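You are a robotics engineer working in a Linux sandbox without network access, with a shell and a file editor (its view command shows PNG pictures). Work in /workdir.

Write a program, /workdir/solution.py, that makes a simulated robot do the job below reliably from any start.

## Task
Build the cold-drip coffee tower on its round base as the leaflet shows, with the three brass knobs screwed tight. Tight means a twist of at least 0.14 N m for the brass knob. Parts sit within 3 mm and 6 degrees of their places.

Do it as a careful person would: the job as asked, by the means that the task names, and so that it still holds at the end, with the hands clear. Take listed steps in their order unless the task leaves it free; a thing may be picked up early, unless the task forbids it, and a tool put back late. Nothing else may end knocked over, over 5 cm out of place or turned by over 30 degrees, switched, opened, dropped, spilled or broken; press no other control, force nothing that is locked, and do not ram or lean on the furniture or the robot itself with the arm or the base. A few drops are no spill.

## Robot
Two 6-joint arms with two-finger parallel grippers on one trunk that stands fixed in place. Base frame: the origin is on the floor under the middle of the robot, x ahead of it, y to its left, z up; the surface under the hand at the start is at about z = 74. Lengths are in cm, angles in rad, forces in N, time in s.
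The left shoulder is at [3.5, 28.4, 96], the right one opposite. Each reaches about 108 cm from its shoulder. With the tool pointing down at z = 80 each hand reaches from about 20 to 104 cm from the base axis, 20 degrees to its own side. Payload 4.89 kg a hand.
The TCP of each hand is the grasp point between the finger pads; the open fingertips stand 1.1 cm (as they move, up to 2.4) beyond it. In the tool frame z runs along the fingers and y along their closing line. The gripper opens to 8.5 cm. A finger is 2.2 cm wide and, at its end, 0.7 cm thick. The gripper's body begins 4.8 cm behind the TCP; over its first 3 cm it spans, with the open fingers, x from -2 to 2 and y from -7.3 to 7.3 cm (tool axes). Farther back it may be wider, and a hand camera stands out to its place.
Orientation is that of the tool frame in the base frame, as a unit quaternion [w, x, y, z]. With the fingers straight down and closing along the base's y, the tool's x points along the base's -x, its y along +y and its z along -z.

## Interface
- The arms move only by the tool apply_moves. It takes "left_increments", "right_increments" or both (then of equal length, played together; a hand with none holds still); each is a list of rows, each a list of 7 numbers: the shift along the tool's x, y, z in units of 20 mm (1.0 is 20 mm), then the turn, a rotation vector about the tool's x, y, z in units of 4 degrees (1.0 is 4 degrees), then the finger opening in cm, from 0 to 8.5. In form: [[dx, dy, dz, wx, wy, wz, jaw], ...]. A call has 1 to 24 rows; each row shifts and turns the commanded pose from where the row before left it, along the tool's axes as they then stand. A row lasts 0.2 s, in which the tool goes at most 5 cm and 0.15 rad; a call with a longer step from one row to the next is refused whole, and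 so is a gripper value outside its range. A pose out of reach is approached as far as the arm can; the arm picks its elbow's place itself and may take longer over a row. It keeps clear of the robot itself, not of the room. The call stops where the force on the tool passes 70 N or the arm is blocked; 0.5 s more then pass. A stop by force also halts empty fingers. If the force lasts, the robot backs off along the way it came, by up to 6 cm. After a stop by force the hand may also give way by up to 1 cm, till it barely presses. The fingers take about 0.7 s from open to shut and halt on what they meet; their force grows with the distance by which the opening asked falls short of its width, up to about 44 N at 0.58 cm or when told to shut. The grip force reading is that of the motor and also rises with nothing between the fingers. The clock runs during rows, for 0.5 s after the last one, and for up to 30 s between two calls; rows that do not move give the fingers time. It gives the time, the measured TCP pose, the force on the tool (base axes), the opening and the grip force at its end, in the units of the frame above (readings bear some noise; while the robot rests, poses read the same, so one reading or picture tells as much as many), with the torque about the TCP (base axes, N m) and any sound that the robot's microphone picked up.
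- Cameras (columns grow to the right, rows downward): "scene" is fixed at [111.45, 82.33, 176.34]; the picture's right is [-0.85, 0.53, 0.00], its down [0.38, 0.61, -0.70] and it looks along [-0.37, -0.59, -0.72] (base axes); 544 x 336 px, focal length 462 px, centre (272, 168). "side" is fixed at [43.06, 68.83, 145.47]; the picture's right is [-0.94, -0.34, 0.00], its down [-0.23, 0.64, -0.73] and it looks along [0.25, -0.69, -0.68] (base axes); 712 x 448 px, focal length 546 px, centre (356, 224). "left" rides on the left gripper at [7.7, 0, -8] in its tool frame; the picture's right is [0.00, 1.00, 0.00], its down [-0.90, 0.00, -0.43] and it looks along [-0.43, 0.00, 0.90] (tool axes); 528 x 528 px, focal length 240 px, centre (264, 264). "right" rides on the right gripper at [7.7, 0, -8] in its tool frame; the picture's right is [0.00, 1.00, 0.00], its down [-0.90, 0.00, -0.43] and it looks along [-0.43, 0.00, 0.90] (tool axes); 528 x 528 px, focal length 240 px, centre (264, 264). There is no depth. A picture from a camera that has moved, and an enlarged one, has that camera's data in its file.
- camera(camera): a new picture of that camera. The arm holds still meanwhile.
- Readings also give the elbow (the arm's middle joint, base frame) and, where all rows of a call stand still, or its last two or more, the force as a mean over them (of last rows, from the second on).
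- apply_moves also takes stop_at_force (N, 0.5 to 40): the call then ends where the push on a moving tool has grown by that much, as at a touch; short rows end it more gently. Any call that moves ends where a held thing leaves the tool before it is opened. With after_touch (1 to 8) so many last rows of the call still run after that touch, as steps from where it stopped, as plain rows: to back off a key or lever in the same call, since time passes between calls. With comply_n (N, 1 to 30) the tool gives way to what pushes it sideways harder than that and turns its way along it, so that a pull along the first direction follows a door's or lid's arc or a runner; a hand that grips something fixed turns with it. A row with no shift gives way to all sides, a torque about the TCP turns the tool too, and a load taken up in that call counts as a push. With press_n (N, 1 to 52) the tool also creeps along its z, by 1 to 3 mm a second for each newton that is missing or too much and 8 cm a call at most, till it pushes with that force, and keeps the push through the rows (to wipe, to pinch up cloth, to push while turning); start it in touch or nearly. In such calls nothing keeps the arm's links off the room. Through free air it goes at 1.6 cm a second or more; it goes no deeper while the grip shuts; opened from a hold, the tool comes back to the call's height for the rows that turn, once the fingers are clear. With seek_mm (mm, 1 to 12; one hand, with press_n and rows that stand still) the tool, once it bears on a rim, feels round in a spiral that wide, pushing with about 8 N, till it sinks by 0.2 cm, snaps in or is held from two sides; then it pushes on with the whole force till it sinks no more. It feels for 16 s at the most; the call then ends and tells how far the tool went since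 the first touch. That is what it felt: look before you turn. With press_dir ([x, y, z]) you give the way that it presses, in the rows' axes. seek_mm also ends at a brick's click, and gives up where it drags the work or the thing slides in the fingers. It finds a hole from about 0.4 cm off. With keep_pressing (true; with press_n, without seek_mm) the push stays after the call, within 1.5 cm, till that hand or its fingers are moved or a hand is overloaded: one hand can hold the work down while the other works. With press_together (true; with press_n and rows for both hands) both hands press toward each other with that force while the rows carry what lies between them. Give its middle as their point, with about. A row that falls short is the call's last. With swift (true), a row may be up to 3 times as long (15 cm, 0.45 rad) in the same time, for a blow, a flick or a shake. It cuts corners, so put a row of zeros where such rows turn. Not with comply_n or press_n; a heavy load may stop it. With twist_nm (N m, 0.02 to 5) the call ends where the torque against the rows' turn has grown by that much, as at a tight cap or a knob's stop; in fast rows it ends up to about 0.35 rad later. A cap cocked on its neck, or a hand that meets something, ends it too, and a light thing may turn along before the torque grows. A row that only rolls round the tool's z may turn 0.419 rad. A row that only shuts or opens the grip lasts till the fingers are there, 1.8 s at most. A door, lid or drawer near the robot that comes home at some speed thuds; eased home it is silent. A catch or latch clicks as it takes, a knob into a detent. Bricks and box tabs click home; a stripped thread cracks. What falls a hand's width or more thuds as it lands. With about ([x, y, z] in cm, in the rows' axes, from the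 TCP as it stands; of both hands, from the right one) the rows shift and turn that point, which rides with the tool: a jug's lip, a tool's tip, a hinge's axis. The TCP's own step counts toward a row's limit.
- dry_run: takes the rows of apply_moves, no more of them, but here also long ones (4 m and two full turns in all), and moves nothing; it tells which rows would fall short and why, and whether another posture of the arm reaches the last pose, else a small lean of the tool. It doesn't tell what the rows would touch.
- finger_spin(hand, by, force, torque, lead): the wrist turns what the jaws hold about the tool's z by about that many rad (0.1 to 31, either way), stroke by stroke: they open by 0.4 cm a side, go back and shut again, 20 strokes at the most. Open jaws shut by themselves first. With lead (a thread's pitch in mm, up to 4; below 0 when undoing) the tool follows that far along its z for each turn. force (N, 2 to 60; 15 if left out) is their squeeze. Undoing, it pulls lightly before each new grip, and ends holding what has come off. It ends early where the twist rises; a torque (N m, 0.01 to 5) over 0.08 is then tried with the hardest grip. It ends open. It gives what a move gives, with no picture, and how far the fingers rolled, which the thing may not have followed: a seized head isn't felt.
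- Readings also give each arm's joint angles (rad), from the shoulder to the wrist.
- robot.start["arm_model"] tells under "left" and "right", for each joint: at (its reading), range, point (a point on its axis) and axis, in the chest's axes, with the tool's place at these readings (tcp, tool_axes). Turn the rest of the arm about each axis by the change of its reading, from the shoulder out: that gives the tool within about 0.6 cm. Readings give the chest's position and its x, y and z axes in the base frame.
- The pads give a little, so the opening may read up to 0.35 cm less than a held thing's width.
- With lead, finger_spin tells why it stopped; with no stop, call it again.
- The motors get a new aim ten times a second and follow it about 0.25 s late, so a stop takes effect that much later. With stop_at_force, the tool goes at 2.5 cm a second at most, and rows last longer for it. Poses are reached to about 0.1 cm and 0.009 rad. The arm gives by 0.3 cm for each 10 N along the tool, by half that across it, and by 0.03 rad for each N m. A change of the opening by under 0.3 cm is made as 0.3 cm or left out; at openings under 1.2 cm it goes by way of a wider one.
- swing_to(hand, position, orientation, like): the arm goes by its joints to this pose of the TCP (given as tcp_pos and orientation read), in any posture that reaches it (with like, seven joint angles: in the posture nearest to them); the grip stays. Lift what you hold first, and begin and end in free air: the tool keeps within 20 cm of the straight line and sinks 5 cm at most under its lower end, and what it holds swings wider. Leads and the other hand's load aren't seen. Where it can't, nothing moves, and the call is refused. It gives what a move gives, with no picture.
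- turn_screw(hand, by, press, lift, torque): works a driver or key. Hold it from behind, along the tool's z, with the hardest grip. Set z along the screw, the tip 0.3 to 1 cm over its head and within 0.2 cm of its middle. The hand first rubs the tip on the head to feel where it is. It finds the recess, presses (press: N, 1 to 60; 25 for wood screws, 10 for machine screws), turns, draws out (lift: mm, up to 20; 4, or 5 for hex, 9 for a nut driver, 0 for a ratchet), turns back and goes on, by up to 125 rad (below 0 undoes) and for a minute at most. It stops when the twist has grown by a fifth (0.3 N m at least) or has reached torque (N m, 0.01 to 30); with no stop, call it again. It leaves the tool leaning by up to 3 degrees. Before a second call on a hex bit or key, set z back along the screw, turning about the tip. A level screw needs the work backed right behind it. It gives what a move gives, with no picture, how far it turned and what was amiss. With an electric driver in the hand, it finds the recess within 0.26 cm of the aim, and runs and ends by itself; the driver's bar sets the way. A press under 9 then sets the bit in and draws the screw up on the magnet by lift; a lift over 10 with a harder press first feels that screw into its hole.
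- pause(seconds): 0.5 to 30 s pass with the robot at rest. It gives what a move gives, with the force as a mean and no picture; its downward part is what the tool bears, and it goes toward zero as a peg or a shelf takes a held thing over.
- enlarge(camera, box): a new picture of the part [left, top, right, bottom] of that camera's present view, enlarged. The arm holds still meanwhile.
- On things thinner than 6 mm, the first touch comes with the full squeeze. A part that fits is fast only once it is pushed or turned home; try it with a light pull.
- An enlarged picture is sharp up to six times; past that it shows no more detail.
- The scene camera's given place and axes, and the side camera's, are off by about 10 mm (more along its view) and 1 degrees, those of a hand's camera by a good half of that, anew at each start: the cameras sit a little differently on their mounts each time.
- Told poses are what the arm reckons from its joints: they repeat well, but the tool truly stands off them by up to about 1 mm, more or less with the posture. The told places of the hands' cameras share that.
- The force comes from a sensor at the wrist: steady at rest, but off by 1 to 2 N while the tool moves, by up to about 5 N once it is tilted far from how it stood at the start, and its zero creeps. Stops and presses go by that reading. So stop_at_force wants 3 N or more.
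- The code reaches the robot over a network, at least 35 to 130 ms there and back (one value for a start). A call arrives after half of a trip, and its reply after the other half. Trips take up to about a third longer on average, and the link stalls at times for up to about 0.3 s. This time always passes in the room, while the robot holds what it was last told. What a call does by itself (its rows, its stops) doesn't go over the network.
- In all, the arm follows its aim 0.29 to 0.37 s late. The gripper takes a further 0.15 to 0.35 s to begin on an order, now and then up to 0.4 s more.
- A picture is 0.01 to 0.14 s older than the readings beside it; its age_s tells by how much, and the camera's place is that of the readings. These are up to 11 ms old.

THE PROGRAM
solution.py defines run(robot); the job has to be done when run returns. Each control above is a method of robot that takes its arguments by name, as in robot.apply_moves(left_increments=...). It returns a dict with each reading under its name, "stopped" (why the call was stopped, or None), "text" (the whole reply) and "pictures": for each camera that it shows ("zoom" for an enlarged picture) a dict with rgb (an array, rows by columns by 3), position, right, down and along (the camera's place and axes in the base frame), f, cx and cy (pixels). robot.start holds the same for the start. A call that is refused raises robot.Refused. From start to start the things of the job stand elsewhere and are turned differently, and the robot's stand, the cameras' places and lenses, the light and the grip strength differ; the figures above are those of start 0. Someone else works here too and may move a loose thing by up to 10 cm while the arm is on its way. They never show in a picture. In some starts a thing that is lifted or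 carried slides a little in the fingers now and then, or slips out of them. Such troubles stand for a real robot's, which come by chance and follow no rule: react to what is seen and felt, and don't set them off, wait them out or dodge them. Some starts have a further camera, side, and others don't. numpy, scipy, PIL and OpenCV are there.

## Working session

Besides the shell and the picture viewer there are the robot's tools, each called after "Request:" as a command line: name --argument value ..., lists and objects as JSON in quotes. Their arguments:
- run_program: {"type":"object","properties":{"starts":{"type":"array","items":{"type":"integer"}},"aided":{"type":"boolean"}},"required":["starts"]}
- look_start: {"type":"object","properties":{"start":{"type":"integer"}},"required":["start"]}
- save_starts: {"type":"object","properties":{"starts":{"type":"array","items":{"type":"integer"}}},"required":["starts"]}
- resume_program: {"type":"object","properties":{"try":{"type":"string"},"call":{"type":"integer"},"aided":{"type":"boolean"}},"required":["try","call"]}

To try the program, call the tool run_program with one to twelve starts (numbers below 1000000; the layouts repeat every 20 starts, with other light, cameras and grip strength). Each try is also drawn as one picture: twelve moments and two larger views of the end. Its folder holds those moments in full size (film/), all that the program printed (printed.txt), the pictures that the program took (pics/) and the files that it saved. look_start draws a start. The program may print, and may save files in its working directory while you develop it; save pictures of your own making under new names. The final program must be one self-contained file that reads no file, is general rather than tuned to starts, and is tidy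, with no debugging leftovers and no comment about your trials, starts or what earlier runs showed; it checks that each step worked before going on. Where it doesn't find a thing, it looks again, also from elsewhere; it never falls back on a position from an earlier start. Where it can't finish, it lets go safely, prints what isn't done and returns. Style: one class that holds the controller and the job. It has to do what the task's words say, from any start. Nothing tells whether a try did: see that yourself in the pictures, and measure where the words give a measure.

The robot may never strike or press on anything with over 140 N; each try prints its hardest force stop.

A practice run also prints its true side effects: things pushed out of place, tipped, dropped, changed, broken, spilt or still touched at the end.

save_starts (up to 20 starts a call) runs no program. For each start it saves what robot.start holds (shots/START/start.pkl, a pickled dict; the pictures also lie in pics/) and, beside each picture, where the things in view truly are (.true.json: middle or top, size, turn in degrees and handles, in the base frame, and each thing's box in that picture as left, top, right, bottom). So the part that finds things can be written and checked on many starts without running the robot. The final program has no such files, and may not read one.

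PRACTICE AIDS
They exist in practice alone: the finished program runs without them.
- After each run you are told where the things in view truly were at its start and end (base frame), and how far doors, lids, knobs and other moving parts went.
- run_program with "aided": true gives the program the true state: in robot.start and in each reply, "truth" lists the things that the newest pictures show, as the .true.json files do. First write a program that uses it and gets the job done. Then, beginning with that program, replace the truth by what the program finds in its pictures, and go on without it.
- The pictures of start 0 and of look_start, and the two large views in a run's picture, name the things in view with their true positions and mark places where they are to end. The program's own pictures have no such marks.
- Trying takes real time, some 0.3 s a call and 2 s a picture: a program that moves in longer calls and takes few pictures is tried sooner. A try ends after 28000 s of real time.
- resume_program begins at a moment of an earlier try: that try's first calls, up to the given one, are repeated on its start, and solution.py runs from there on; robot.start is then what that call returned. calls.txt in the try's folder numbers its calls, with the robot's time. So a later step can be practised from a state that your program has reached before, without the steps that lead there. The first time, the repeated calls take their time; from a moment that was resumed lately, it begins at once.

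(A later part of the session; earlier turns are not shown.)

```bash
cd /workdir && awk '/^== top shelf/{n++} n>=1' runs/027_start409/log.txt | grep -a "over seat\|SLID" | tr -s ' \n' ' '; echo; python3 lg.py 027_start409 497 498 510 511 518 519; cp v/a.png v/b.png; python3 lg.py 027_start411 139 140 142 143 166 167
```

```text
 over seat 1.50 over seat 0.78 CAUGHT top shelf SLID hand top shelf q0.95 mm[0.2 0. 0.1] r[ 0. -5.4 -0. ] over seat 1.18 CAUGHT top shelf over seat 1.18 CAUGHT top shelf over seat 1.20 CAUGHT top shelf over seat 1.13 CAUGHT top shelf over seat 1.21 CAUGHT top shelf over seat 1.23 CAUGHT top shelf over seat 1.17 CAUGHT top shelf over seat 1.16 CAUGHT top shelf over seat 1.19 CAUGHT top shelf over seat 1.20 CAUGHT top shelf over seat 1.23 CAUGHT top shelf over seat 1.21 CAUGHT top shelf over seat 1.23 CAUGHT top shelf over seat 1.25 CAUGHT top shelf over seat 1.21 CAUGHT top shelf over seat 0.65 CAUGHT top shelf 
```

View /workdir/v/b.png

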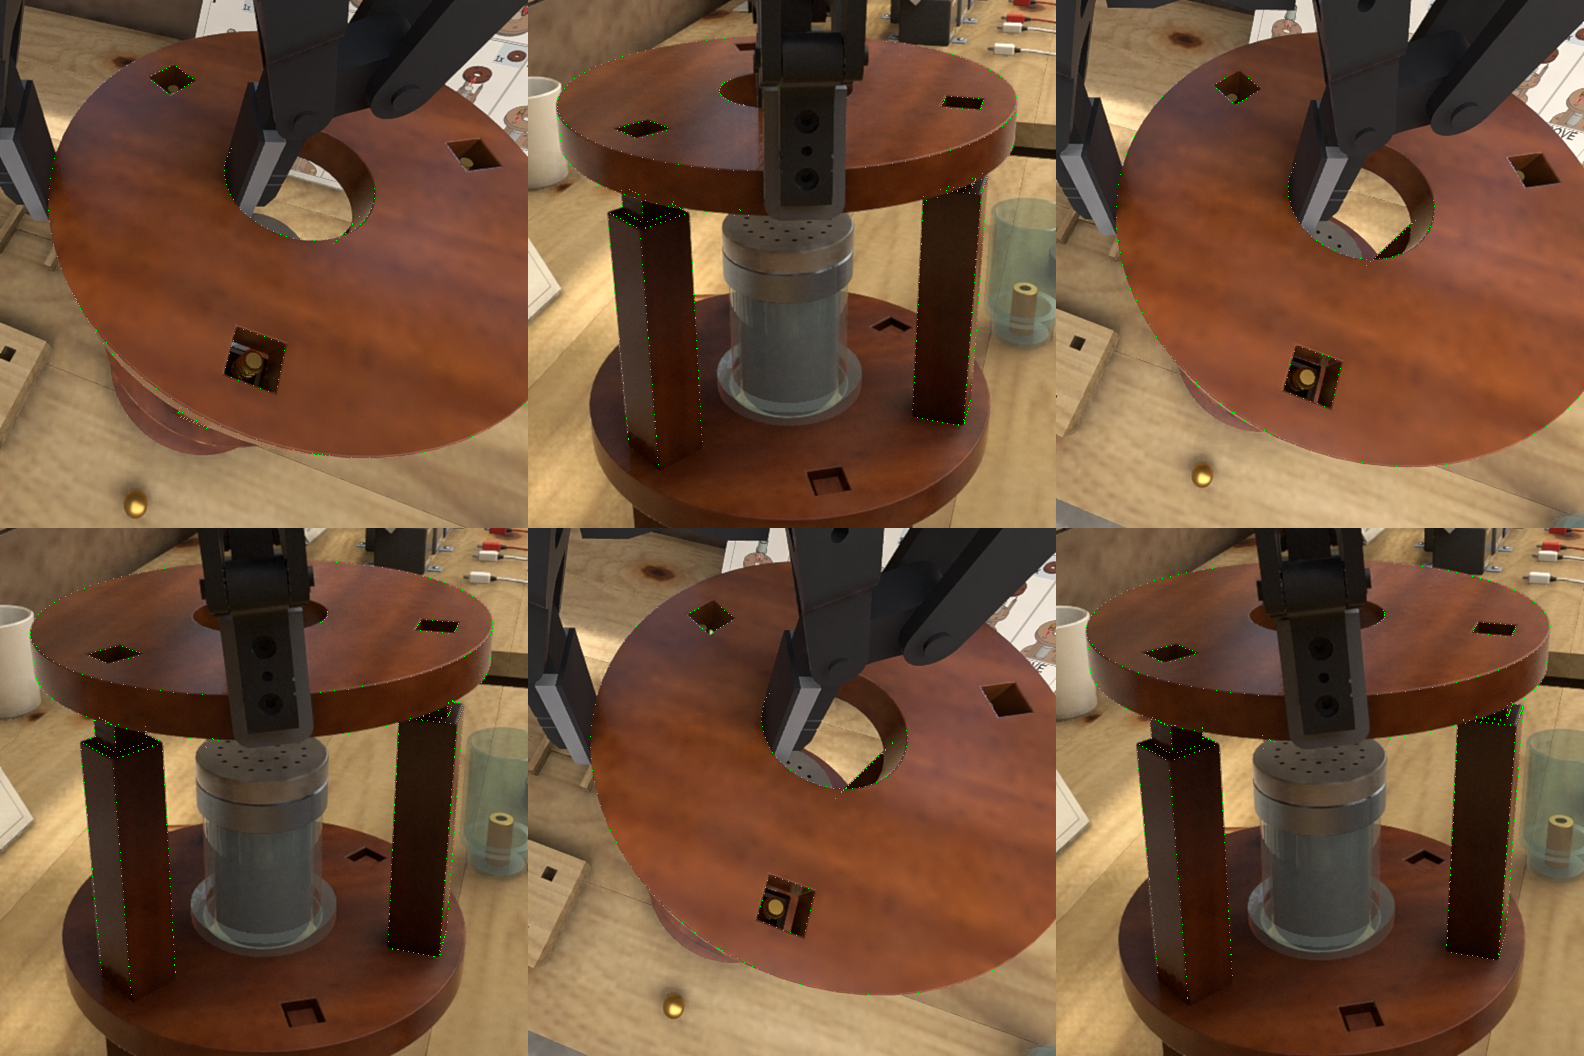

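View /workdir/v/a.png

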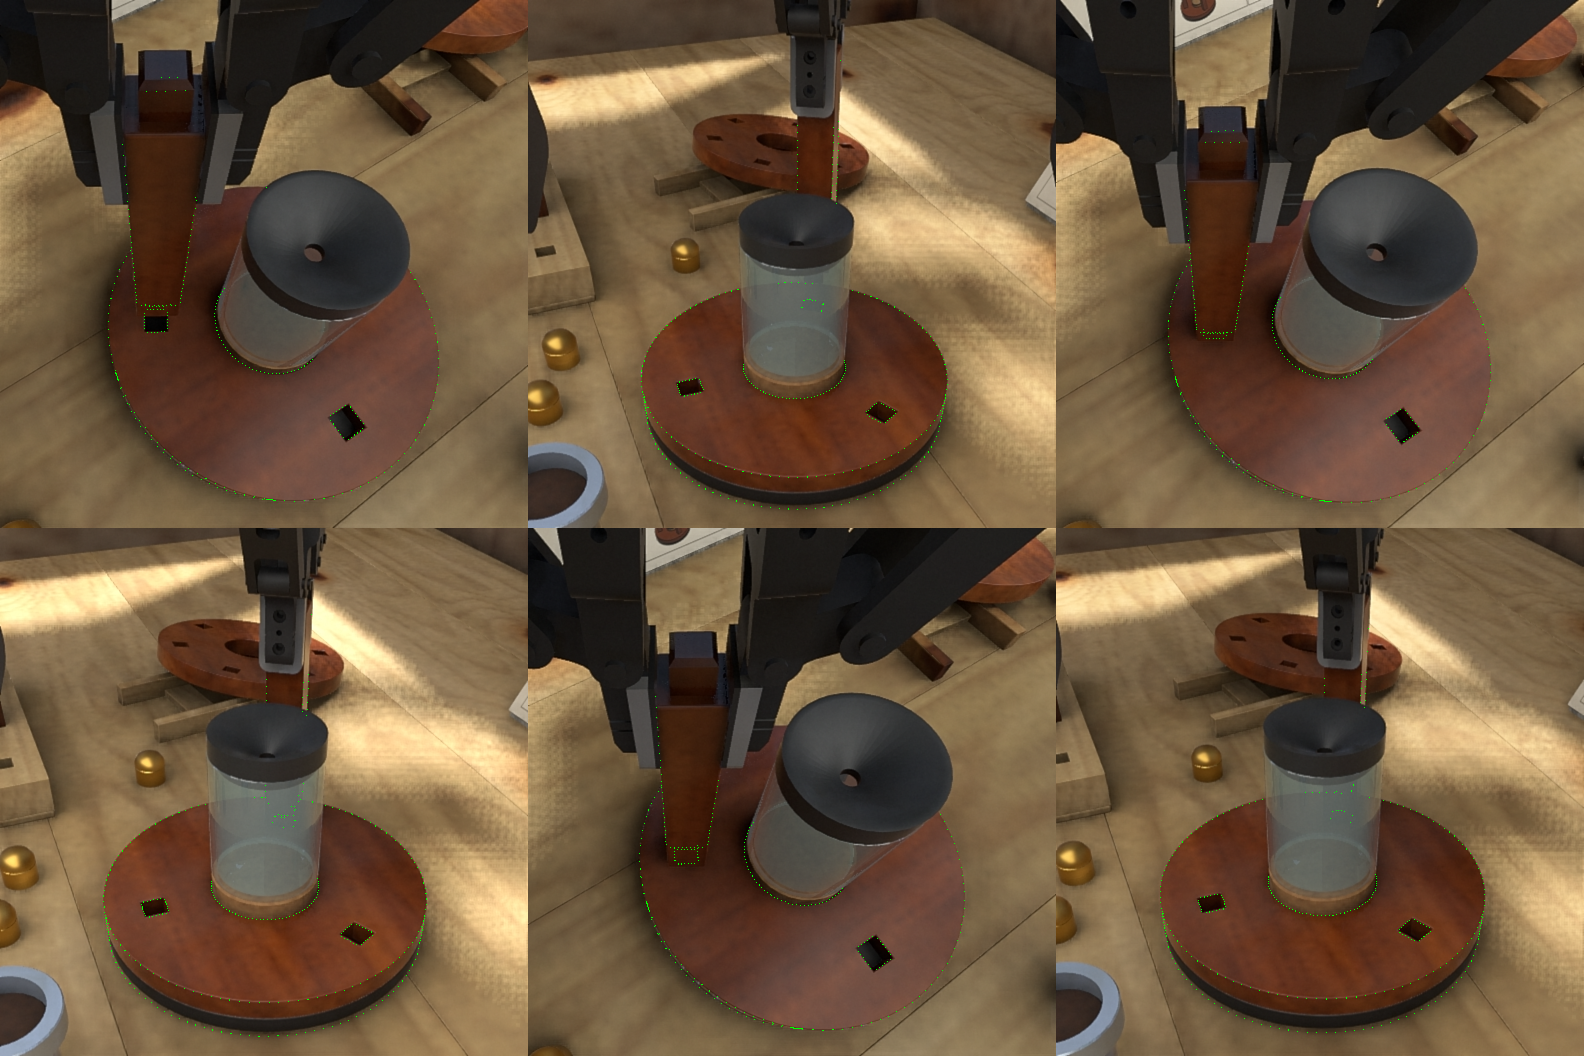

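```bash
cd /workdir && grep -av "joint \|  fit \|hand \|over seat\|gap \|apply_ {'stop" runs/027_start414/log.txt | cut -c1-210 | tail -75
```

```text
   CHECK funnel q0.83 mm[ 0.26 -0.22  0.1 ] lean 0.0 
== long post #124 t226 cpu32 left grade 15.8 pick [56.8 10.  89. ] lean [0. 0.] yaw -90 goal [ 65.1 -10.6  75.3] axis [-0. -0.  1.] lean [0. 0.] yaw -64
   CHECK long post q0.86 mm[-0.15  0.    0.68] lean 0.0 
== long post #146 t256 cpu34 left grade 15.5 pick [56.8 16.  89. ] lean [0. 0.] yaw -90 goal [ 64.4 -21.3  75.3] axis [-0.  0.  1.] lean [ 0. -0.] yaw -34
   CHECK long post q0.93 mm[-0.14 -0.21  0.83] lean 0.0 
== long post #171 t294 cpu38 left grade 15.5 pick [56.6 22.  89.2] lean [-0. -8.] yaw 0 goal [ 74.2 -16.7  75.2] axis [-0.  0.  1.] lean [-0. -8.] yaw -4
   CHECK long post q0.87 mm[0.06 0.27 0.06] lean 0.0 
   inspect coaster q0.68 mm[ 0.93 -0.14  0.46] lean 0.0 
   inspect carafe q0.60 mm[ 1.28 -0.36  0.31] lean 0.0 
   inspect funnel q0.71 mm[ 0.67 -0.31  0.54] lean 0.0 
   inspect long post q0.90 mm[-0.54 -0.04  0.4 ] lean 0.0 
   inspect long post q0.20 mm[1.5  0.9  1.77] lean 1.0 REJECTED
   inspect long post q0.84 mm[-0.1   0.39  0.42] lean 0.0 
Looking again: the long post has left its place.
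STOCK at 207 Looking again: the long post has left its place.
tower moved [0. 0. 0.]
   inspect coaster q0.76 mm[ 0.93 -0.03  0.41] lean 0.0 
   inspect carafe q0.72 mm[ 1.19 -0.38  0.26] lean 0.0 
   inspect funnel q0.74 mm[ 1.43 -0.93 -0.01] lean 0.0 
   inspect long post q0.88 mm[-0.57  0.48  0.34] lean 0.0 
   inspect long post q0.86 mm[-0.04  0.48  0.35] lean 0.0 
  SEARCH [222, 224, 226, 228, 230, 232] ['long post']
  NEAR [ 70.2 -29.   74. ] [235, 237, 239] long post mid[ 72.  -26.6  75. ] axis[-0.93 -0.37  0.  ] q0.67 cpu 30
== long post #240 t411 cpu77 right grade 6.6 pick [ 65.9 -29.1  76.7] lean [ -0. -37.] yaw 22 goal [ 64.3 -21.3  75.2] axis [0. 0. 1.] lean [-0. 53.] yaw -34
   CHECK long post q0.91 mm[0.71 1.02 0.93] lean 0.0 
   inspect coaster q0.68 mm[ 0.86 -0.28  0.42] lean 0.0 
   inspect carafe q0.73 mm[ 1.75 -0.49  0.53] lean 0.0 
   inspect funnel q0.79 mm[ 0.85 -0.02  0.09] lean 0.0 
   inspect long post q0.87 mm[-0.7   0.03  0.28] lean 0.0 
   inspect long post q0.83 mm[ 0.57 -0.11  1.09] lean 0.0 
   inspect long post q0.85 mm[-0.04 -0.15  0.46] lean 0.0 
== middle shelf #282 t466 cpu83 left grade 17.4 pick [75.1 24.  77.5] lean [-0.  1.] yaw 2 goal [ 67.8 -16.2  88.9] axis [0. 0. 1.] lean [0. 0.] yaw -24
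   #303 apply_ {'press_n': 12.0} z91.20 F[-1.1, 0.3, 9.7] gap5.83  
   CHECK middle shelf q0.95 mm[-0.8   0.45  1.57] lean 0.0 
== brew cylinder #308 t511 cpu92 right grade 17.5 pick [ 70.2 -57.7  82. ] lean [0. 0.] yaw 0 goal [ 68.  -16.2  86.8] axis [0. 0. 1.] lean [0. 0.] yaw 16
   CHECK brew cylinder q0.68 mm[ 0.14 -0.85  0.93] lean 0.0 
== basket #334 t558 cpu96 left grade 16.1 pick [ 49.1 -28.   80.9] lean [0. 0.] yaw -40 goal [ 67.9 -16.1  89.9] axis [0. 0. 1.] lean [0. 0.] yaw -24
   CHECK basket q0.82 mm[ 0.21 -0.1  -0.21] lean 0.0 
== shower disk #361 t609 cpu100 right grade 16.6 pick [ 49.4 -42.8  77. ] lean [-0.  0.] yaw 0 goal [ 68.  -16.2  95.9] axis [0. 0. 1.] lean [0. 0.] yaw 16
   #371 apply_ {} z104.88 F[-0.3, -0.5, -0.2] gap2.16 stopped in row 9 ( heard: thud | stopped in row 9 (right hand): the held thing left the tool; the commanded pose is now the measured one
Looking again: the shower disk slipped out of the fingers.
STOCK at 371 Looking again: the shower disk slipped out of the fingers.
   #373 apply_ {} z104.89 F[-0.3, -0.6, -0.4] gap3.21  heard: thud
tower moved [0. 0. 0.]
   inspect brew cylinder q0.66 mm[-0.11 -1.41  0.47] lean 0.0 
   inspect basket q0.80 mm[ 0.04 -0.11  0.31] lean 0.0 
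  SEARCH [385, 387, 389, 391, 393, 395] ['shower disk']
  NEAR [100. -44.  74.] [398, 400, 402] shower disk mid[ 95.6 -40.6  78.9] axis[-0.59  0.71  0.38] q0.40 cpu 5
  NEAR [96.8 -2.8 74. ] [405, 407, 409] shower disk mid[97.  -5.6 76.3] axis[-0.89  0.09  0.44] q0.31 cpu 7
  NEAR [91.2 29.5 74. ] [411, 413, 415] shower disk mid[92.  31.9 74.8] axis[-0.  0.  1.] q0.09 cpu 5
  NEAR [ 67.8 -16.2  90.3] [420, 422, 424] shower disk mid[ 68.  -16.2  95.7] axis[-0.04 -0.02  1.  ] q0.57 cpu 29
== shower disk #424 t744 cpu149 right grade 16.1 pick [ 67.9 -16.2  97.9] lean [ 0. -2.] yaw 17 goal [ 67.9 -16.2  95.8] axis [0. 0. 1.] lean [0. 0.] yaw 16
   CHECK shower disk q0.54 mm[ 0.12  0.11 -0.39] lean 0.0 
== short post #448 t805 cpu152 left grade 16.7 pick [50.8 10.  86.3] lean [0. 0.] yaw -90 goal [ 61.6 -15.8  89.2] axis [0. 0. 1.] lean [-0.  0.] yaw -4
   CHECK short post q0.86 mm[-0.09 -0.2   0.23] lean 0.0 
== short post #473 t844 cpu156 left grade 13.0 pick [50.8 16.3 86.5] lean [  0. -16.] yaw -90 goal [ 70.7 -21.8  89.2] axis [0. 0. 1.] lean [ -0. -16.] yaw -64
   CHECK short post q0.85 mm[-1.14  0.22 -0.11] lean 0.0 
== short post #497 t885 cpu160 left grade 15.1 pick [50.6 22.  86.5] lean [-0. -8.] yaw 0 goal [ 71.3 -11.1  89.3] axis [0. 0. 1.] lean [-0. -8.] yaw -34
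   #508 apply_ {} z104.88 F[0.9, 0.0, 0.3] gap0.00 stopped in row 5 ( heard: thud | stopped in row 5 (left hand): the held thing left the tool; the commanded pose is now the measured one
Looking again: the short post slipped out of the fingers.
STOCK at 508 Looking again: the short post slipped out of the fingers.
tower moved [0. 0. 0.]
   inspect brew cylinder q0.72 mm[ 0.65 -0.    0.38] lean 0.0 
   inspect basket q0.74 mm[-0.71 -1.17 -0.21] lean 0.0 
   inspect shower disk q0.40 mm[ 0.05 -0.03 -0.35] lean 0.0 
   inspect short post q0.84 mm[0.2  0.76 0.79] lean 0.0 
   inspect short post q0.81 mm[-0.65  0.4  -0.08] lean 0.0 
  SEARCH [528, 530, 532, 534, 536, 538] ['short post']
  NEAR [70.  -3.5 74. ] [541, 543, 545] short post mid[71.3 -6.2 75. ] axis[ 0.85 -0.53 -0.  ] q0.67 cpu 37
  RELOCATE at 545 short post mid[71.3 -6.2 75. ] axis[ 0.85 -0.53 -0.  ] q0.67
== short post #546 t990 cpu231 left grade 7.7 pick [67.  -3.5 76.8] lean [  0. -22.] yaw -32 goal [ 49.  -34.5  75. ] axis [1. 0. 0.] lean [  0. -23.] yaw -0
Stopped: row 1 steps farther than a row can; nothing moved.
  NEAR [71.5 -6.3 74. ] [572, 574, 576] short post mid[71.4 -6.3 75. ] axis[ 0.85 -0.53 -0.  ] q0.66 cpu 36
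Not built in: short post, top shelf, knob, knob, knob, flask, valve stem, flask lid.
calls 578 real 1975 s cpu 270
```

```bash
cd /workdir && grep -av "joint \|  fit \|hand \|over seat\|gap \|apply_ {'stop" runs/027_start417/log.txt | cut -c1-330 | head -70
```

```text
calib left [67.96 -3.01 74.  ] 0.81
calib right [68.   -2.91 74.  ] 0.76
identify [3, 5, 7, 9, 11, 13] top s[ 82.1 -22.8]0.59 middl[83.3 26.1]0.48 coast[88.9  9. ]0.41 knob[53.5  3.9]0.33 knob[62.7  9. ]0.30 MISSING ['carafe', 'funnel', 'brew cylinder', 'basket', 'shower disk', 'knob', 'flask', 'flask lid'] funne[ 62. -32.]0.30 knob[ 49. -10.]0.30 flask[ 52. -21.]0.27
identify [34, 36, 38] funne[ 62.1 -32.3]0.33 MISSING ['carafe', 'brew cylinder', 'basket', 'shower disk', 'knob', 'flask', 'flask lid'] showe[ 61. -26.]0.05 flask[ 60. -27.]0.05 showe[ 60. -37.]0.04
identify [40, 42, 44]  MISSING ['carafe', 'brew cylinder', 'basket', 'shower disk', 'knob', 'flask', 'flask lid'] knob[ 49. -10.]0.19 knob[ 48. -10.]0.07 knob[ 48. -10.]0.07
identify [47, 49, 51] flask[ 52.4 -21.2]0.31 MISSING ['carafe', 'brew cylinder', 'basket', 'shower disk', 'knob', 'flask'] showe[ 56. -17.]0.05 showe[ 61. -21.]0.04 flask[ 49. -17.]0.04
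identify [54, 56, 58] showe[ 75.4 -38. ]0.34 MISSING ['carafe', 'brew cylinder', 'basket', 'knob', 'flask'] brew [ 74. -33.]0.04 flask[ 73. -32.]0.03 flask[ 72. -42.]0.02
identify [60, 62, 64]  MISSING ['carafe', 'brew cylinder', 'basket', 'knob', 'flask'] baske[ 63. -22.]0.08 baske[ 62. -19.]0.07 brew [ 63. -13.]0.07
identify [67, 69, 71] caraf[84.3 -1.4]0.60 MISSING ['brew cylinder', 'basket', 'knob', 'flask'] knob[86.  2.]0.05 baske[89.  1.]0.04 flask[86.  4.]0.04
identify [74, 76, 78, 80, 82, 84]  MISSING ['brew cylinder', 'basket', 'knob', 'flask'] knob[ 49. -10.]0.28 brew [ 62. -21.]0.17 knob[56. 38.]0.12
identify [87, 89, 91]  MISSING ['brew cylinder', 'basket', 'knob', 'flask'] knob[ 49. -10.]0.17 knob[ 48. -10.]0.08 knob[ 49. -11.]0.08
identify [94, 96, 98]  MISSING ['brew cylinder', 'basket', 'knob', 'flask'] baske[ 63. -22.]0.08 baske[ 62. -19.]0.08 baske[ 61. -22.]0.05
identify [101, 103, 105]  MISSING ['brew cylinder', 'basket', 'knob', 'flask'] knob[63. 39.]0.10 knob[52. 35.]0.08 knob[62. 38.]0.07
identify [110, 112, 114]  MISSING ['brew cylinder', 'basket', 'knob', 'flask'] baske[ 63. -22.]0.08 baske[ 61. -22.]0.06 baske[ 62. -19.]0.06
identify [117, 119, 121]  MISSING ['brew cylinder', 'basket', 'knob', 'flask'] flask[ 54. -53.]0.06 baske[ 57. -53.]0.05 baske[ 52. -50.]0.04
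identify [123, 125, 127] baske[ 52.4 -36.1]0.39 MISSING ['brew cylinder', 'knob', 'flask'] brew [ 56. -33.]0.06 brew [ 57. -37.]0.04 brew [ 43. -40.]0.04
  RELOCATE at 127 top shelf mid[ 82.2 -22.8  76. ] axis[0.17 0.01 0.98] q0.59
== top shelf #128 t311 cpu46 left grade 11.5 pick [ 82.8 -17.7  77.6] lean [ -2. -22.] yaw -11 goal [77.5 46.6 74.3] axis [0. 0. 1.] lean [ -0. -32.] yaw -0
  NEAR [77.5 46.6 74.3] [149, 151, 153] top shelf mid[77.2 46.4 74.7] axis[-0. -0.  1.] q0.80 cpu 12
identify [156, 158, 160, 162, 164, 166]  MISSING ['brew cylinder', 'knob', 'flask'] knob[ 49. -10.]0.23 brew [ 62. -21.]0.13 knob[60. 35.]0.10
identify [169, 171, 173]  MISSING ['brew cylinder', 'knob', 'flask'] knob[ 49. -10.]0.19 knob[ 48. -10.]0.11 knob[ 49. -11.]0.08
identify [176, 178, 180]  MISSING ['brew cylinder', 'knob', 'flask'] brew [ 63. -13.]0.06 brew [ 62. -21.]0.05 flask[ 66. -18.]0.04
identify [183, 185, 187]  MISSING ['brew cylinder', 'knob', 'flask'] knob[56. 37.]0.10 flask[54. 37.]0.05 brew [57. 37.]0.04
  RELOCATE at 187 middle shelf mid[83.4 26.1 76. ] axis[0.18 0.04 0.98] q0.48
  NO WAY
== coaster #188 t446 cpu66 left grade 16.1 pick [88.9  9.  76.4] lean [0. 0.] yaw 0 goal [68.  -2.9 76. ] axis [0. 0. 1.] lean [0. 0.] yaw -22
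   CHECK coaster q0.93 mm[-0.05  0.47  0.68] lean 0.0 
== carafe #211 t479 cpu67 left grade 17.1 pick [84.3 -1.4 80.6] lean [ 0. -0.] yaw -20 goal [68.  -3.  77.3] axis [0. 0. 1.] lean [-0.  0.] yaw -22
   CHECK carafe q0.78 mm[-0.07  0.1   1.02] lean 0.0 
== funnel #235 t514 cpu70 right grade 16.4 pick [ 62.1 -32.3  76.9] lean [-0. -0.] yaw -0 goal [67.9 -3.  83.9] axis [0. 0. 1.] lean [0. 0.] yaw 18
   CHECK funnel q0.85 mm[-0.28 -0.18  0.32] lean 0.0 
== long post #259 t552 cpu71 left grade 16.2 pick [56.6 15.9 89. ] lean [0. 0.] yaw -99 goal [74.1 -3.2 75.4] axis [0. 0. 1.] lean [-0.  0.] yaw -2
   CHECK long post q0.87 mm[-0.01 -0.06  0.52] lean 0.0 
== long post #284 t592 cpu75 left grade 15.7 pick [58.5 27.8 89. ] lean [0. 0.] yaw -9 goal [65.   2.5 75.3] axis [0. 0. 1.] lean [-0. -0.] yaw -62
   CHECK long post q0.93 mm[-0.07  0.01  0.78] lean 0.0 
== long post #305 t627 cpu79 left grade 16.5 pick [57.6 21.9 89. ] lean [0. 0.] yaw -9 goal [64.6 -8.2 75.3] axis [0. 0. 1.] lean [-0.  0.] yaw -33
   CHECK long post q0.92 mm[ 0.28 -0.21  1.03] lean 0.0 
   inspect coaster q0.79 mm[0.16 0.64 0.5 ] lean 0.0 
   inspect carafe q0.59 mm[1.28 0.53 1.09] lean 0.0 
   inspect funnel q0.79 mm[-0.24  0.13 -0.08] lean 0.0 
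   inspect long post q0.89 mm[-0.18 -0.15  0.86] lean 0.0 
   inspect long post q0.89 mm[-0.52  0.11  0.63] lean 0.0 
   inspect long post q0.91 mm[ 0.43 -0.17  0.88] lean 0.0 
== middle shelf #346 t684 cpu85 left grade 17.3 pick [84.  31.1 77.2] lean [-3. 10.] yaw -5 goal [68. -3. 89.] axis [0. 0. 1.] lean [0. 0.] yaw -3
   CHECK middle shelf q0.95 mm[-0.13 -0.38  0.61] lean 0.0 
Looking again: the brew cylinder was not found.
STOCK at 373 Looking again: the brew cylinder was not found.
tower moved [0. 0. 0.]
  SEARCH [380, 382, 384, 386, 388, 390] ['brew cylinder', 'knob', 'flask']
  NEAR [43.  48.1 74. ] [393, 395, 397] brew cylinder mid[38.4 52.1 78.9] axis[-0.16  0.99  0.  ] q0.13 cpu 12
  NEAR [ 62.  -19.4  74. ] [402, 404, 406] brew cylinder mid[ 62.3 -19.3  78.3] axis[0. 0. 1.] q0.29 cpu 28
  NEAR [96.  19.1 74. ] [409, 411, 413] brew cylinder mid[100.6  18.2  79.9] axis[-0.56 -0.79  0.27] q0.22 cpu 9
  NEAR [67.9 -3.  90.4] [416, 418, 420] brew cylinder mid[77.  -6.2 94.9] axis[-0.72  0.22 -0.66] q0.19 cpu 59
  NEAR [68.  -2.9 76.4] [423, 425, 428] brew cylinder mid[69.9  0.9 81.8] axis[0.13 0.82 0.56] q0.23 cpu 293
  NEAR [77.2 46.4 75.4] [431, 433, 435] brew cylinder mid[76.4 47.5 80. ] axis[ 0.15 -0.21 -0.97] q0.15 cpu 35
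  NEAR [97.2 49.1 74. ] [437, 439, 441] knob mid[98.6 47.4 75. ] axis[-0.89  0.45  0.  ] q0.16 cpu 2
  NEAR [ 49.  -10.2  74. ] [446, 448, 450] knob mid[ 49.1 -10.3  75.2] axis[0. 0. 1.] q0.59 cpu 5
  NEAR [42.5 48.1 74. ] [453, 455, 457] flask mid[38.1 48.2 79.1] axis[-0.83  0.03 -0.55] q0.13 cpu 14
  NEAR [95.8 18.8 74. ] [460, 462, 464] flask mid[99.1 18.3 79.8] axis[ 0.24  0.97 -0.04] q0.19 cpu 13
  NEAR [70.8 -0.9 74. ] [467, 469, 471] flask mid[67.3  2.7 79.8] axis[ 0.65 -0.72  0.23] q0.15 cpu 18
  NEAR [67.9 -3.  90.4] [474, 476, 478] flask mid[72.3 -6.  96.4] axis[-0.72  0.04 -0.69] q0.16 cpu 76
  NEAR [68.  -2.9 76.4] [481, 483, 486] flask mid[70.1  1.5 81.9] axis[0.17 0.61 0.78] q0.22 cpu 495
  NEAR [77.2 46.4 75.4] [489, 491, 493] flask mid[82.2 55.1 80.9] axis[-0.38 -0.68 -0.62] q0.17 cpu 60
  SEARCH [496, 498, 500, 502, 504, 506] ['brew cylinder', 'flask']
  NEAR [96.  19.6 74. ] [509, 511, 513] brew cylinder mid[100.   18.7  77.5] axis[-0.06  0.99  0.14] q0.22 cpu 8
  NEAR [ 62.2 -19.2  74. ] [518, 520, 522] brew cylinder mid[ 62.3 -19.4  78.3] axis[ 0. -0.  1.] q0.30 cpu 24
  NEAR [95.8 13.3 74. ] [525, 527, 529] brew cylinder mid[100.3  16.   76.9] axis[ 0.04 -0.99 -0.15] q0.23 cpu 9
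  NEAR [67.9 -3.  90.4] [532, 534, 536] brew cylinder mid[76.7 -2.1 96. ] axis[-0.78 -0.06 -0.63] q0.20 cpu 46
  NEAR [68.  -2.9 76.4] [539, 541, 544] brew cylinder mid[64.3 -2.8 79.7] axis[-0.73  0.69  0.02] q0.28 cpu 278
  NEAR [77.2 46.4 75.4] [547, 549, 551] brew cylinder mid[75.4 46.7 80. ] axis[ 0.3  -0.1  -0.95] q0.15 cpu 34
```

```bash
cd /workdir && python3 lg.py 027_start417 3 5 13 42 62 64; cat src/35_strays.py
```

```text
# ---------------------------------------------------------------- finding what has fallen

FREE = (0.6, 0.6, 0.6, 0.15, 0.15, 0.15)        # a prior for fit


def on_plan(view, points, grid, z):
    """The columns and rows at which points show in a plan view."""
    eye = view.pose[:3, 3]
    hits = eye + (points - eye) * ((eye[2] - z) / np.maximum(eye[2] - points[..., 2], 1.0))[..., None]
    return ((hits - grid[0, 0])[..., 1::-1] / CELL).astype(np.float32)


def fill_outline(image, cells, value):
    return cv2.fillConvexPoly(image, cv2.convexHull(np.round(cells).astype(np.int32)), value)


def leads(views, form, grid, clutter, things, count):
    """Places on the table, away from known things and clutter, that have a part's colour or its round outline."""
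    z, total, seen = TABLE + min(form.radius, form.height / 2), 0.0, 0.0
    for view in views:
        colours, inside = plan_view(view, grid, z)
        for thing in things:
            if thing.form.tint.any():
                fill_outline(inside, on_plan(view, body_of(thing), grid, z), 0.0)
        inside = cv2.erode(inside, np.ones((5, 5), np.uint8))
        total, seen = total + inside * likeness(form, colours), seen + inside
    tinted = ring_mean((1 - 0.8 * clutter) * total / (seen + 0.5), 0, max(form.height / 3, form.radius))
    circles = likely_places(views, form, grid, TABLE, 20) if form.radius > 1.5 or form.dome else ()
    rounded = [place for place in circles
               if all(norm((place - middle_of(thing))[:2]) > min(spread_of(thing), 3) for thing in things)]
    places = []
    for place in chain(*zip_longest(peaks(tinted, grid, count, max(form.height / 2, form.radius) + 2), rounded)):
        if place is not None and all(norm(place - other) > 3 for other in places):
            places.append(place)
    return [place + TABLE * Z for place in places[:count]]


def attitudes(name):
    """Axes in which a part may lie, so close together that one of them is near enough for a fit."""
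    form = SHAPES[name]
    step = min(1.4 / max(form.height, form.radius), 0.3)
    quarter = int(np.pi / 2 / step) + 1
    leans = np.linspace(0, np.pi, 2 * quarter + 1)[:quarter + 1 if name in EITHER_WAY_UP else None]
    return [turn(Z * yaw) @ turn(Y * lean) for lean in ((0, np.pi / 2) if form.dome else leans)
            for yaw in socket_angles(int(2 * np.pi * np.sin(lean) / step) + (5 if form.squares else 1))]


def match_map(view, planes, form, pose, grid, z):
    """How well a part's outline and colour suit a plan view, with the part's middle on each of its cells."""
    points, along = outline(form, carry(inverse(pose), view.pose[:3, 3]))
    cells = on_plan(view, carry(pose, points), grid, z)
    angles = 2 * bearing((on_plan(view, carry(pose, points + 0.1 * along), grid, z) - cells).T)
    cells -= on_plan(view, carry(pose, form.height / 2 * Z), grid, z)
    size = int(np.abs(cells).max()) + 2
    kernels = np.zeros((3, 2 * size + 1, 2 * size + 1), np.float32)
    for kernel, wave in zip(kernels, (np.cos(angles), np.sin(angles))):
        np.add.at(kernel, tuple(np.round(cells + size).astype(int).T[::-1]), -wave / len(points))
    kernels[2] /= fill_outline(kernels[2], cells + size, 1.0).sum()
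    cosine, sine, colour = (cv2.filter2D(plane, -1, kernel, borderType=cv2.BORDER_CONSTANT)
                            for plane, kernel in zip(planes, kernels))
    return np.maximum(cosine + sine, 0) * (0.4 + colour)


def likely_poses(views, name, place):
    """Poses in which a part may lie near a place or a little above it, the likeliest first."""
    form, z, found, plans = SHAPES[name], place[2] + 1.5, [], []
    span = 4.0 + max(form.height, form.radius) / 8
    middles, grid = (level_grid(place[:2], (span + rim,) * 2) for rim in (0, max(form.height / 2, form.radius) + 3))
    for view in views:
        colours, inside = plan_view(view, grid, z)
        edges = cv2.GaussianBlur(edge_field(colours) * inside[..., None], (0, 0), 0.6)
        plans.append([*cv2.split(edges), (likeness(form, colours) * inside).astype(np.float32)])
    for axes in attitudes(name):
        pose = resting(form, axes, place)
        middle = carry(pose, form.height / 2 * Z)
        spots = np.vstack([middles + (middle[2] + lift) * Z for lift in np.arange(0, 3.6, 0.5)])
        score = sum(cv2.remap(match_map(view, planes, form, pose, grid, z), on_plan(view, spots, grid, z), None,
                              cv2.INTER_LINEAR) for view, planes in zip(views, plans))
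        found.append((score.max(), shifted(pose, spots.reshape(-1, 3)[score.argmax()] - middle)))
    return [pose for _, pose in sorted(found, key=lambda match: -match[0])]


def overlaps(part, things):
    """Whether a part would be inside the table or one of things."""
    body = body_of(part)
    return body[:, 2].min() < TABLE - 0.5 or any(
        depth_in(thing.form, carry(inverse(thing.pose), body)).max() > min(0.5, 0.5 * thing.form.radius)
        or part.form.glass and thing.form.glass and norm(middle_of(part) - middle_of(thing)) < 4 for thing in things)


def tint_share(views, part):
    """How much a part, in any pose, shows its own colour (0 to 1)."""
    points = middle_of(part) + 0.7 * (body_of(part) - middle_of(part))
    return np.mean([likeness(part.form, np.median(sample(view, points[None])[0][0], 0) - view.table) for view in views])


def open_share(views, part, things):
    """How much of a part's outline is not hidden from views (0 to 1)."""
    shown, whole = (sum(len(seen_edges(view, part.form, part.pose, screens)[0]) for view in views)
                    for screens in (things, ()))
    return shown / max(whole, 1)


def settled(views, part, things):
    """A part that is near the table made to lie on it, squarely if the views agree."""
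    axes, place = part.pose[:3, :3], np.append(middle_of(part)[:2], TABLE)
    if body_of(part)[:, 2].min() > TABLE + 0.4:
        return part
    up = max((*axes.T, *-axes.T), key=lambda axis: axis[2])
    askew, square = (part_at(part.name, *fit(views, part.form, resting(part.form, lie, place), TURNED_ON_TABLE,
                                             (0.3, 0.2, 0.15, 0.1), screens=things))
                     for lie in (axes, turn(np.arccos(min(up[2], 1)) * unit(np.cross(up, Z))) @ axes))
    return square if square.trust > 0.93 * askew.trust else askew


def refined(views, name, pose, things):
    """A part fitted to views from a rough pose; with no trust if it would be inside something."""
    form = SHAPES[name]
    pose = fit(views, form, pose, FREE, (0.6, 0.45, 0.3), screens=things)[0]
    if form.sockets:
        pose = pose @ upright(0 * Z, socket_yaw(views, form, pose)[0])
    part = settled(views, part_at(name, *fit(views, form, pose, FREE, (0.3, 0.2, 0.15, 0.1), screens=things)), things)
    part.trust *= np.sqrt(0.4 + 0.6 * tint_share(views, part)) * min(open_share(views, part, things) / 0.6, 1)
    part.trust *= not overlaps(part, things)
    return part


def support_over(views, part, rival, things):
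    """How well views show those edges of a part that it would not have in a rival pose."""
    found = []
    for view in views:
        points, _, _, weights = edge_equations(view, part.form, part.pose, 0.12, things)
        apart = cdist(points, seen_edges(view, rival.form, rival.pose, things)[0]).min(1, initial=1.0)
        found.extend(weights[apart > 0.25])
    return sum(found) / (len(found) + 5)


def stray_near(views, name, place, things):
    """The best fit of a part, in any pose, near a place."""
    tried, fits = [], [part_at(name, pose_of(place), 0.0)]
    for pose in likely_poses(views, name, place)[:300]:
        ends = carry(pose, [-2 * Z, (SHAPES[name].height + 2) * Z])
        if len(tried) < 10 and all(norm(ends - other).max() > 1.5 for other in tried):
            if not overlaps(part_at(name, pose), things):
                tried.append(ends)
                fits.append(refined(views, name, pose, things))
    best = surest(fits)
    rival = refined(views, name, end_for_end(best), things)
    lead = support_over(views, rival, best, things) - support_over(views, best, rival, things)
    if rival.trust > 0.8 * best.trust and lead > 0:
        best = rival
    if name in EITHER_WAY_UP and best.pose[2, 2] < 0:
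        best.pose = end_for_end(best)
    return best
```

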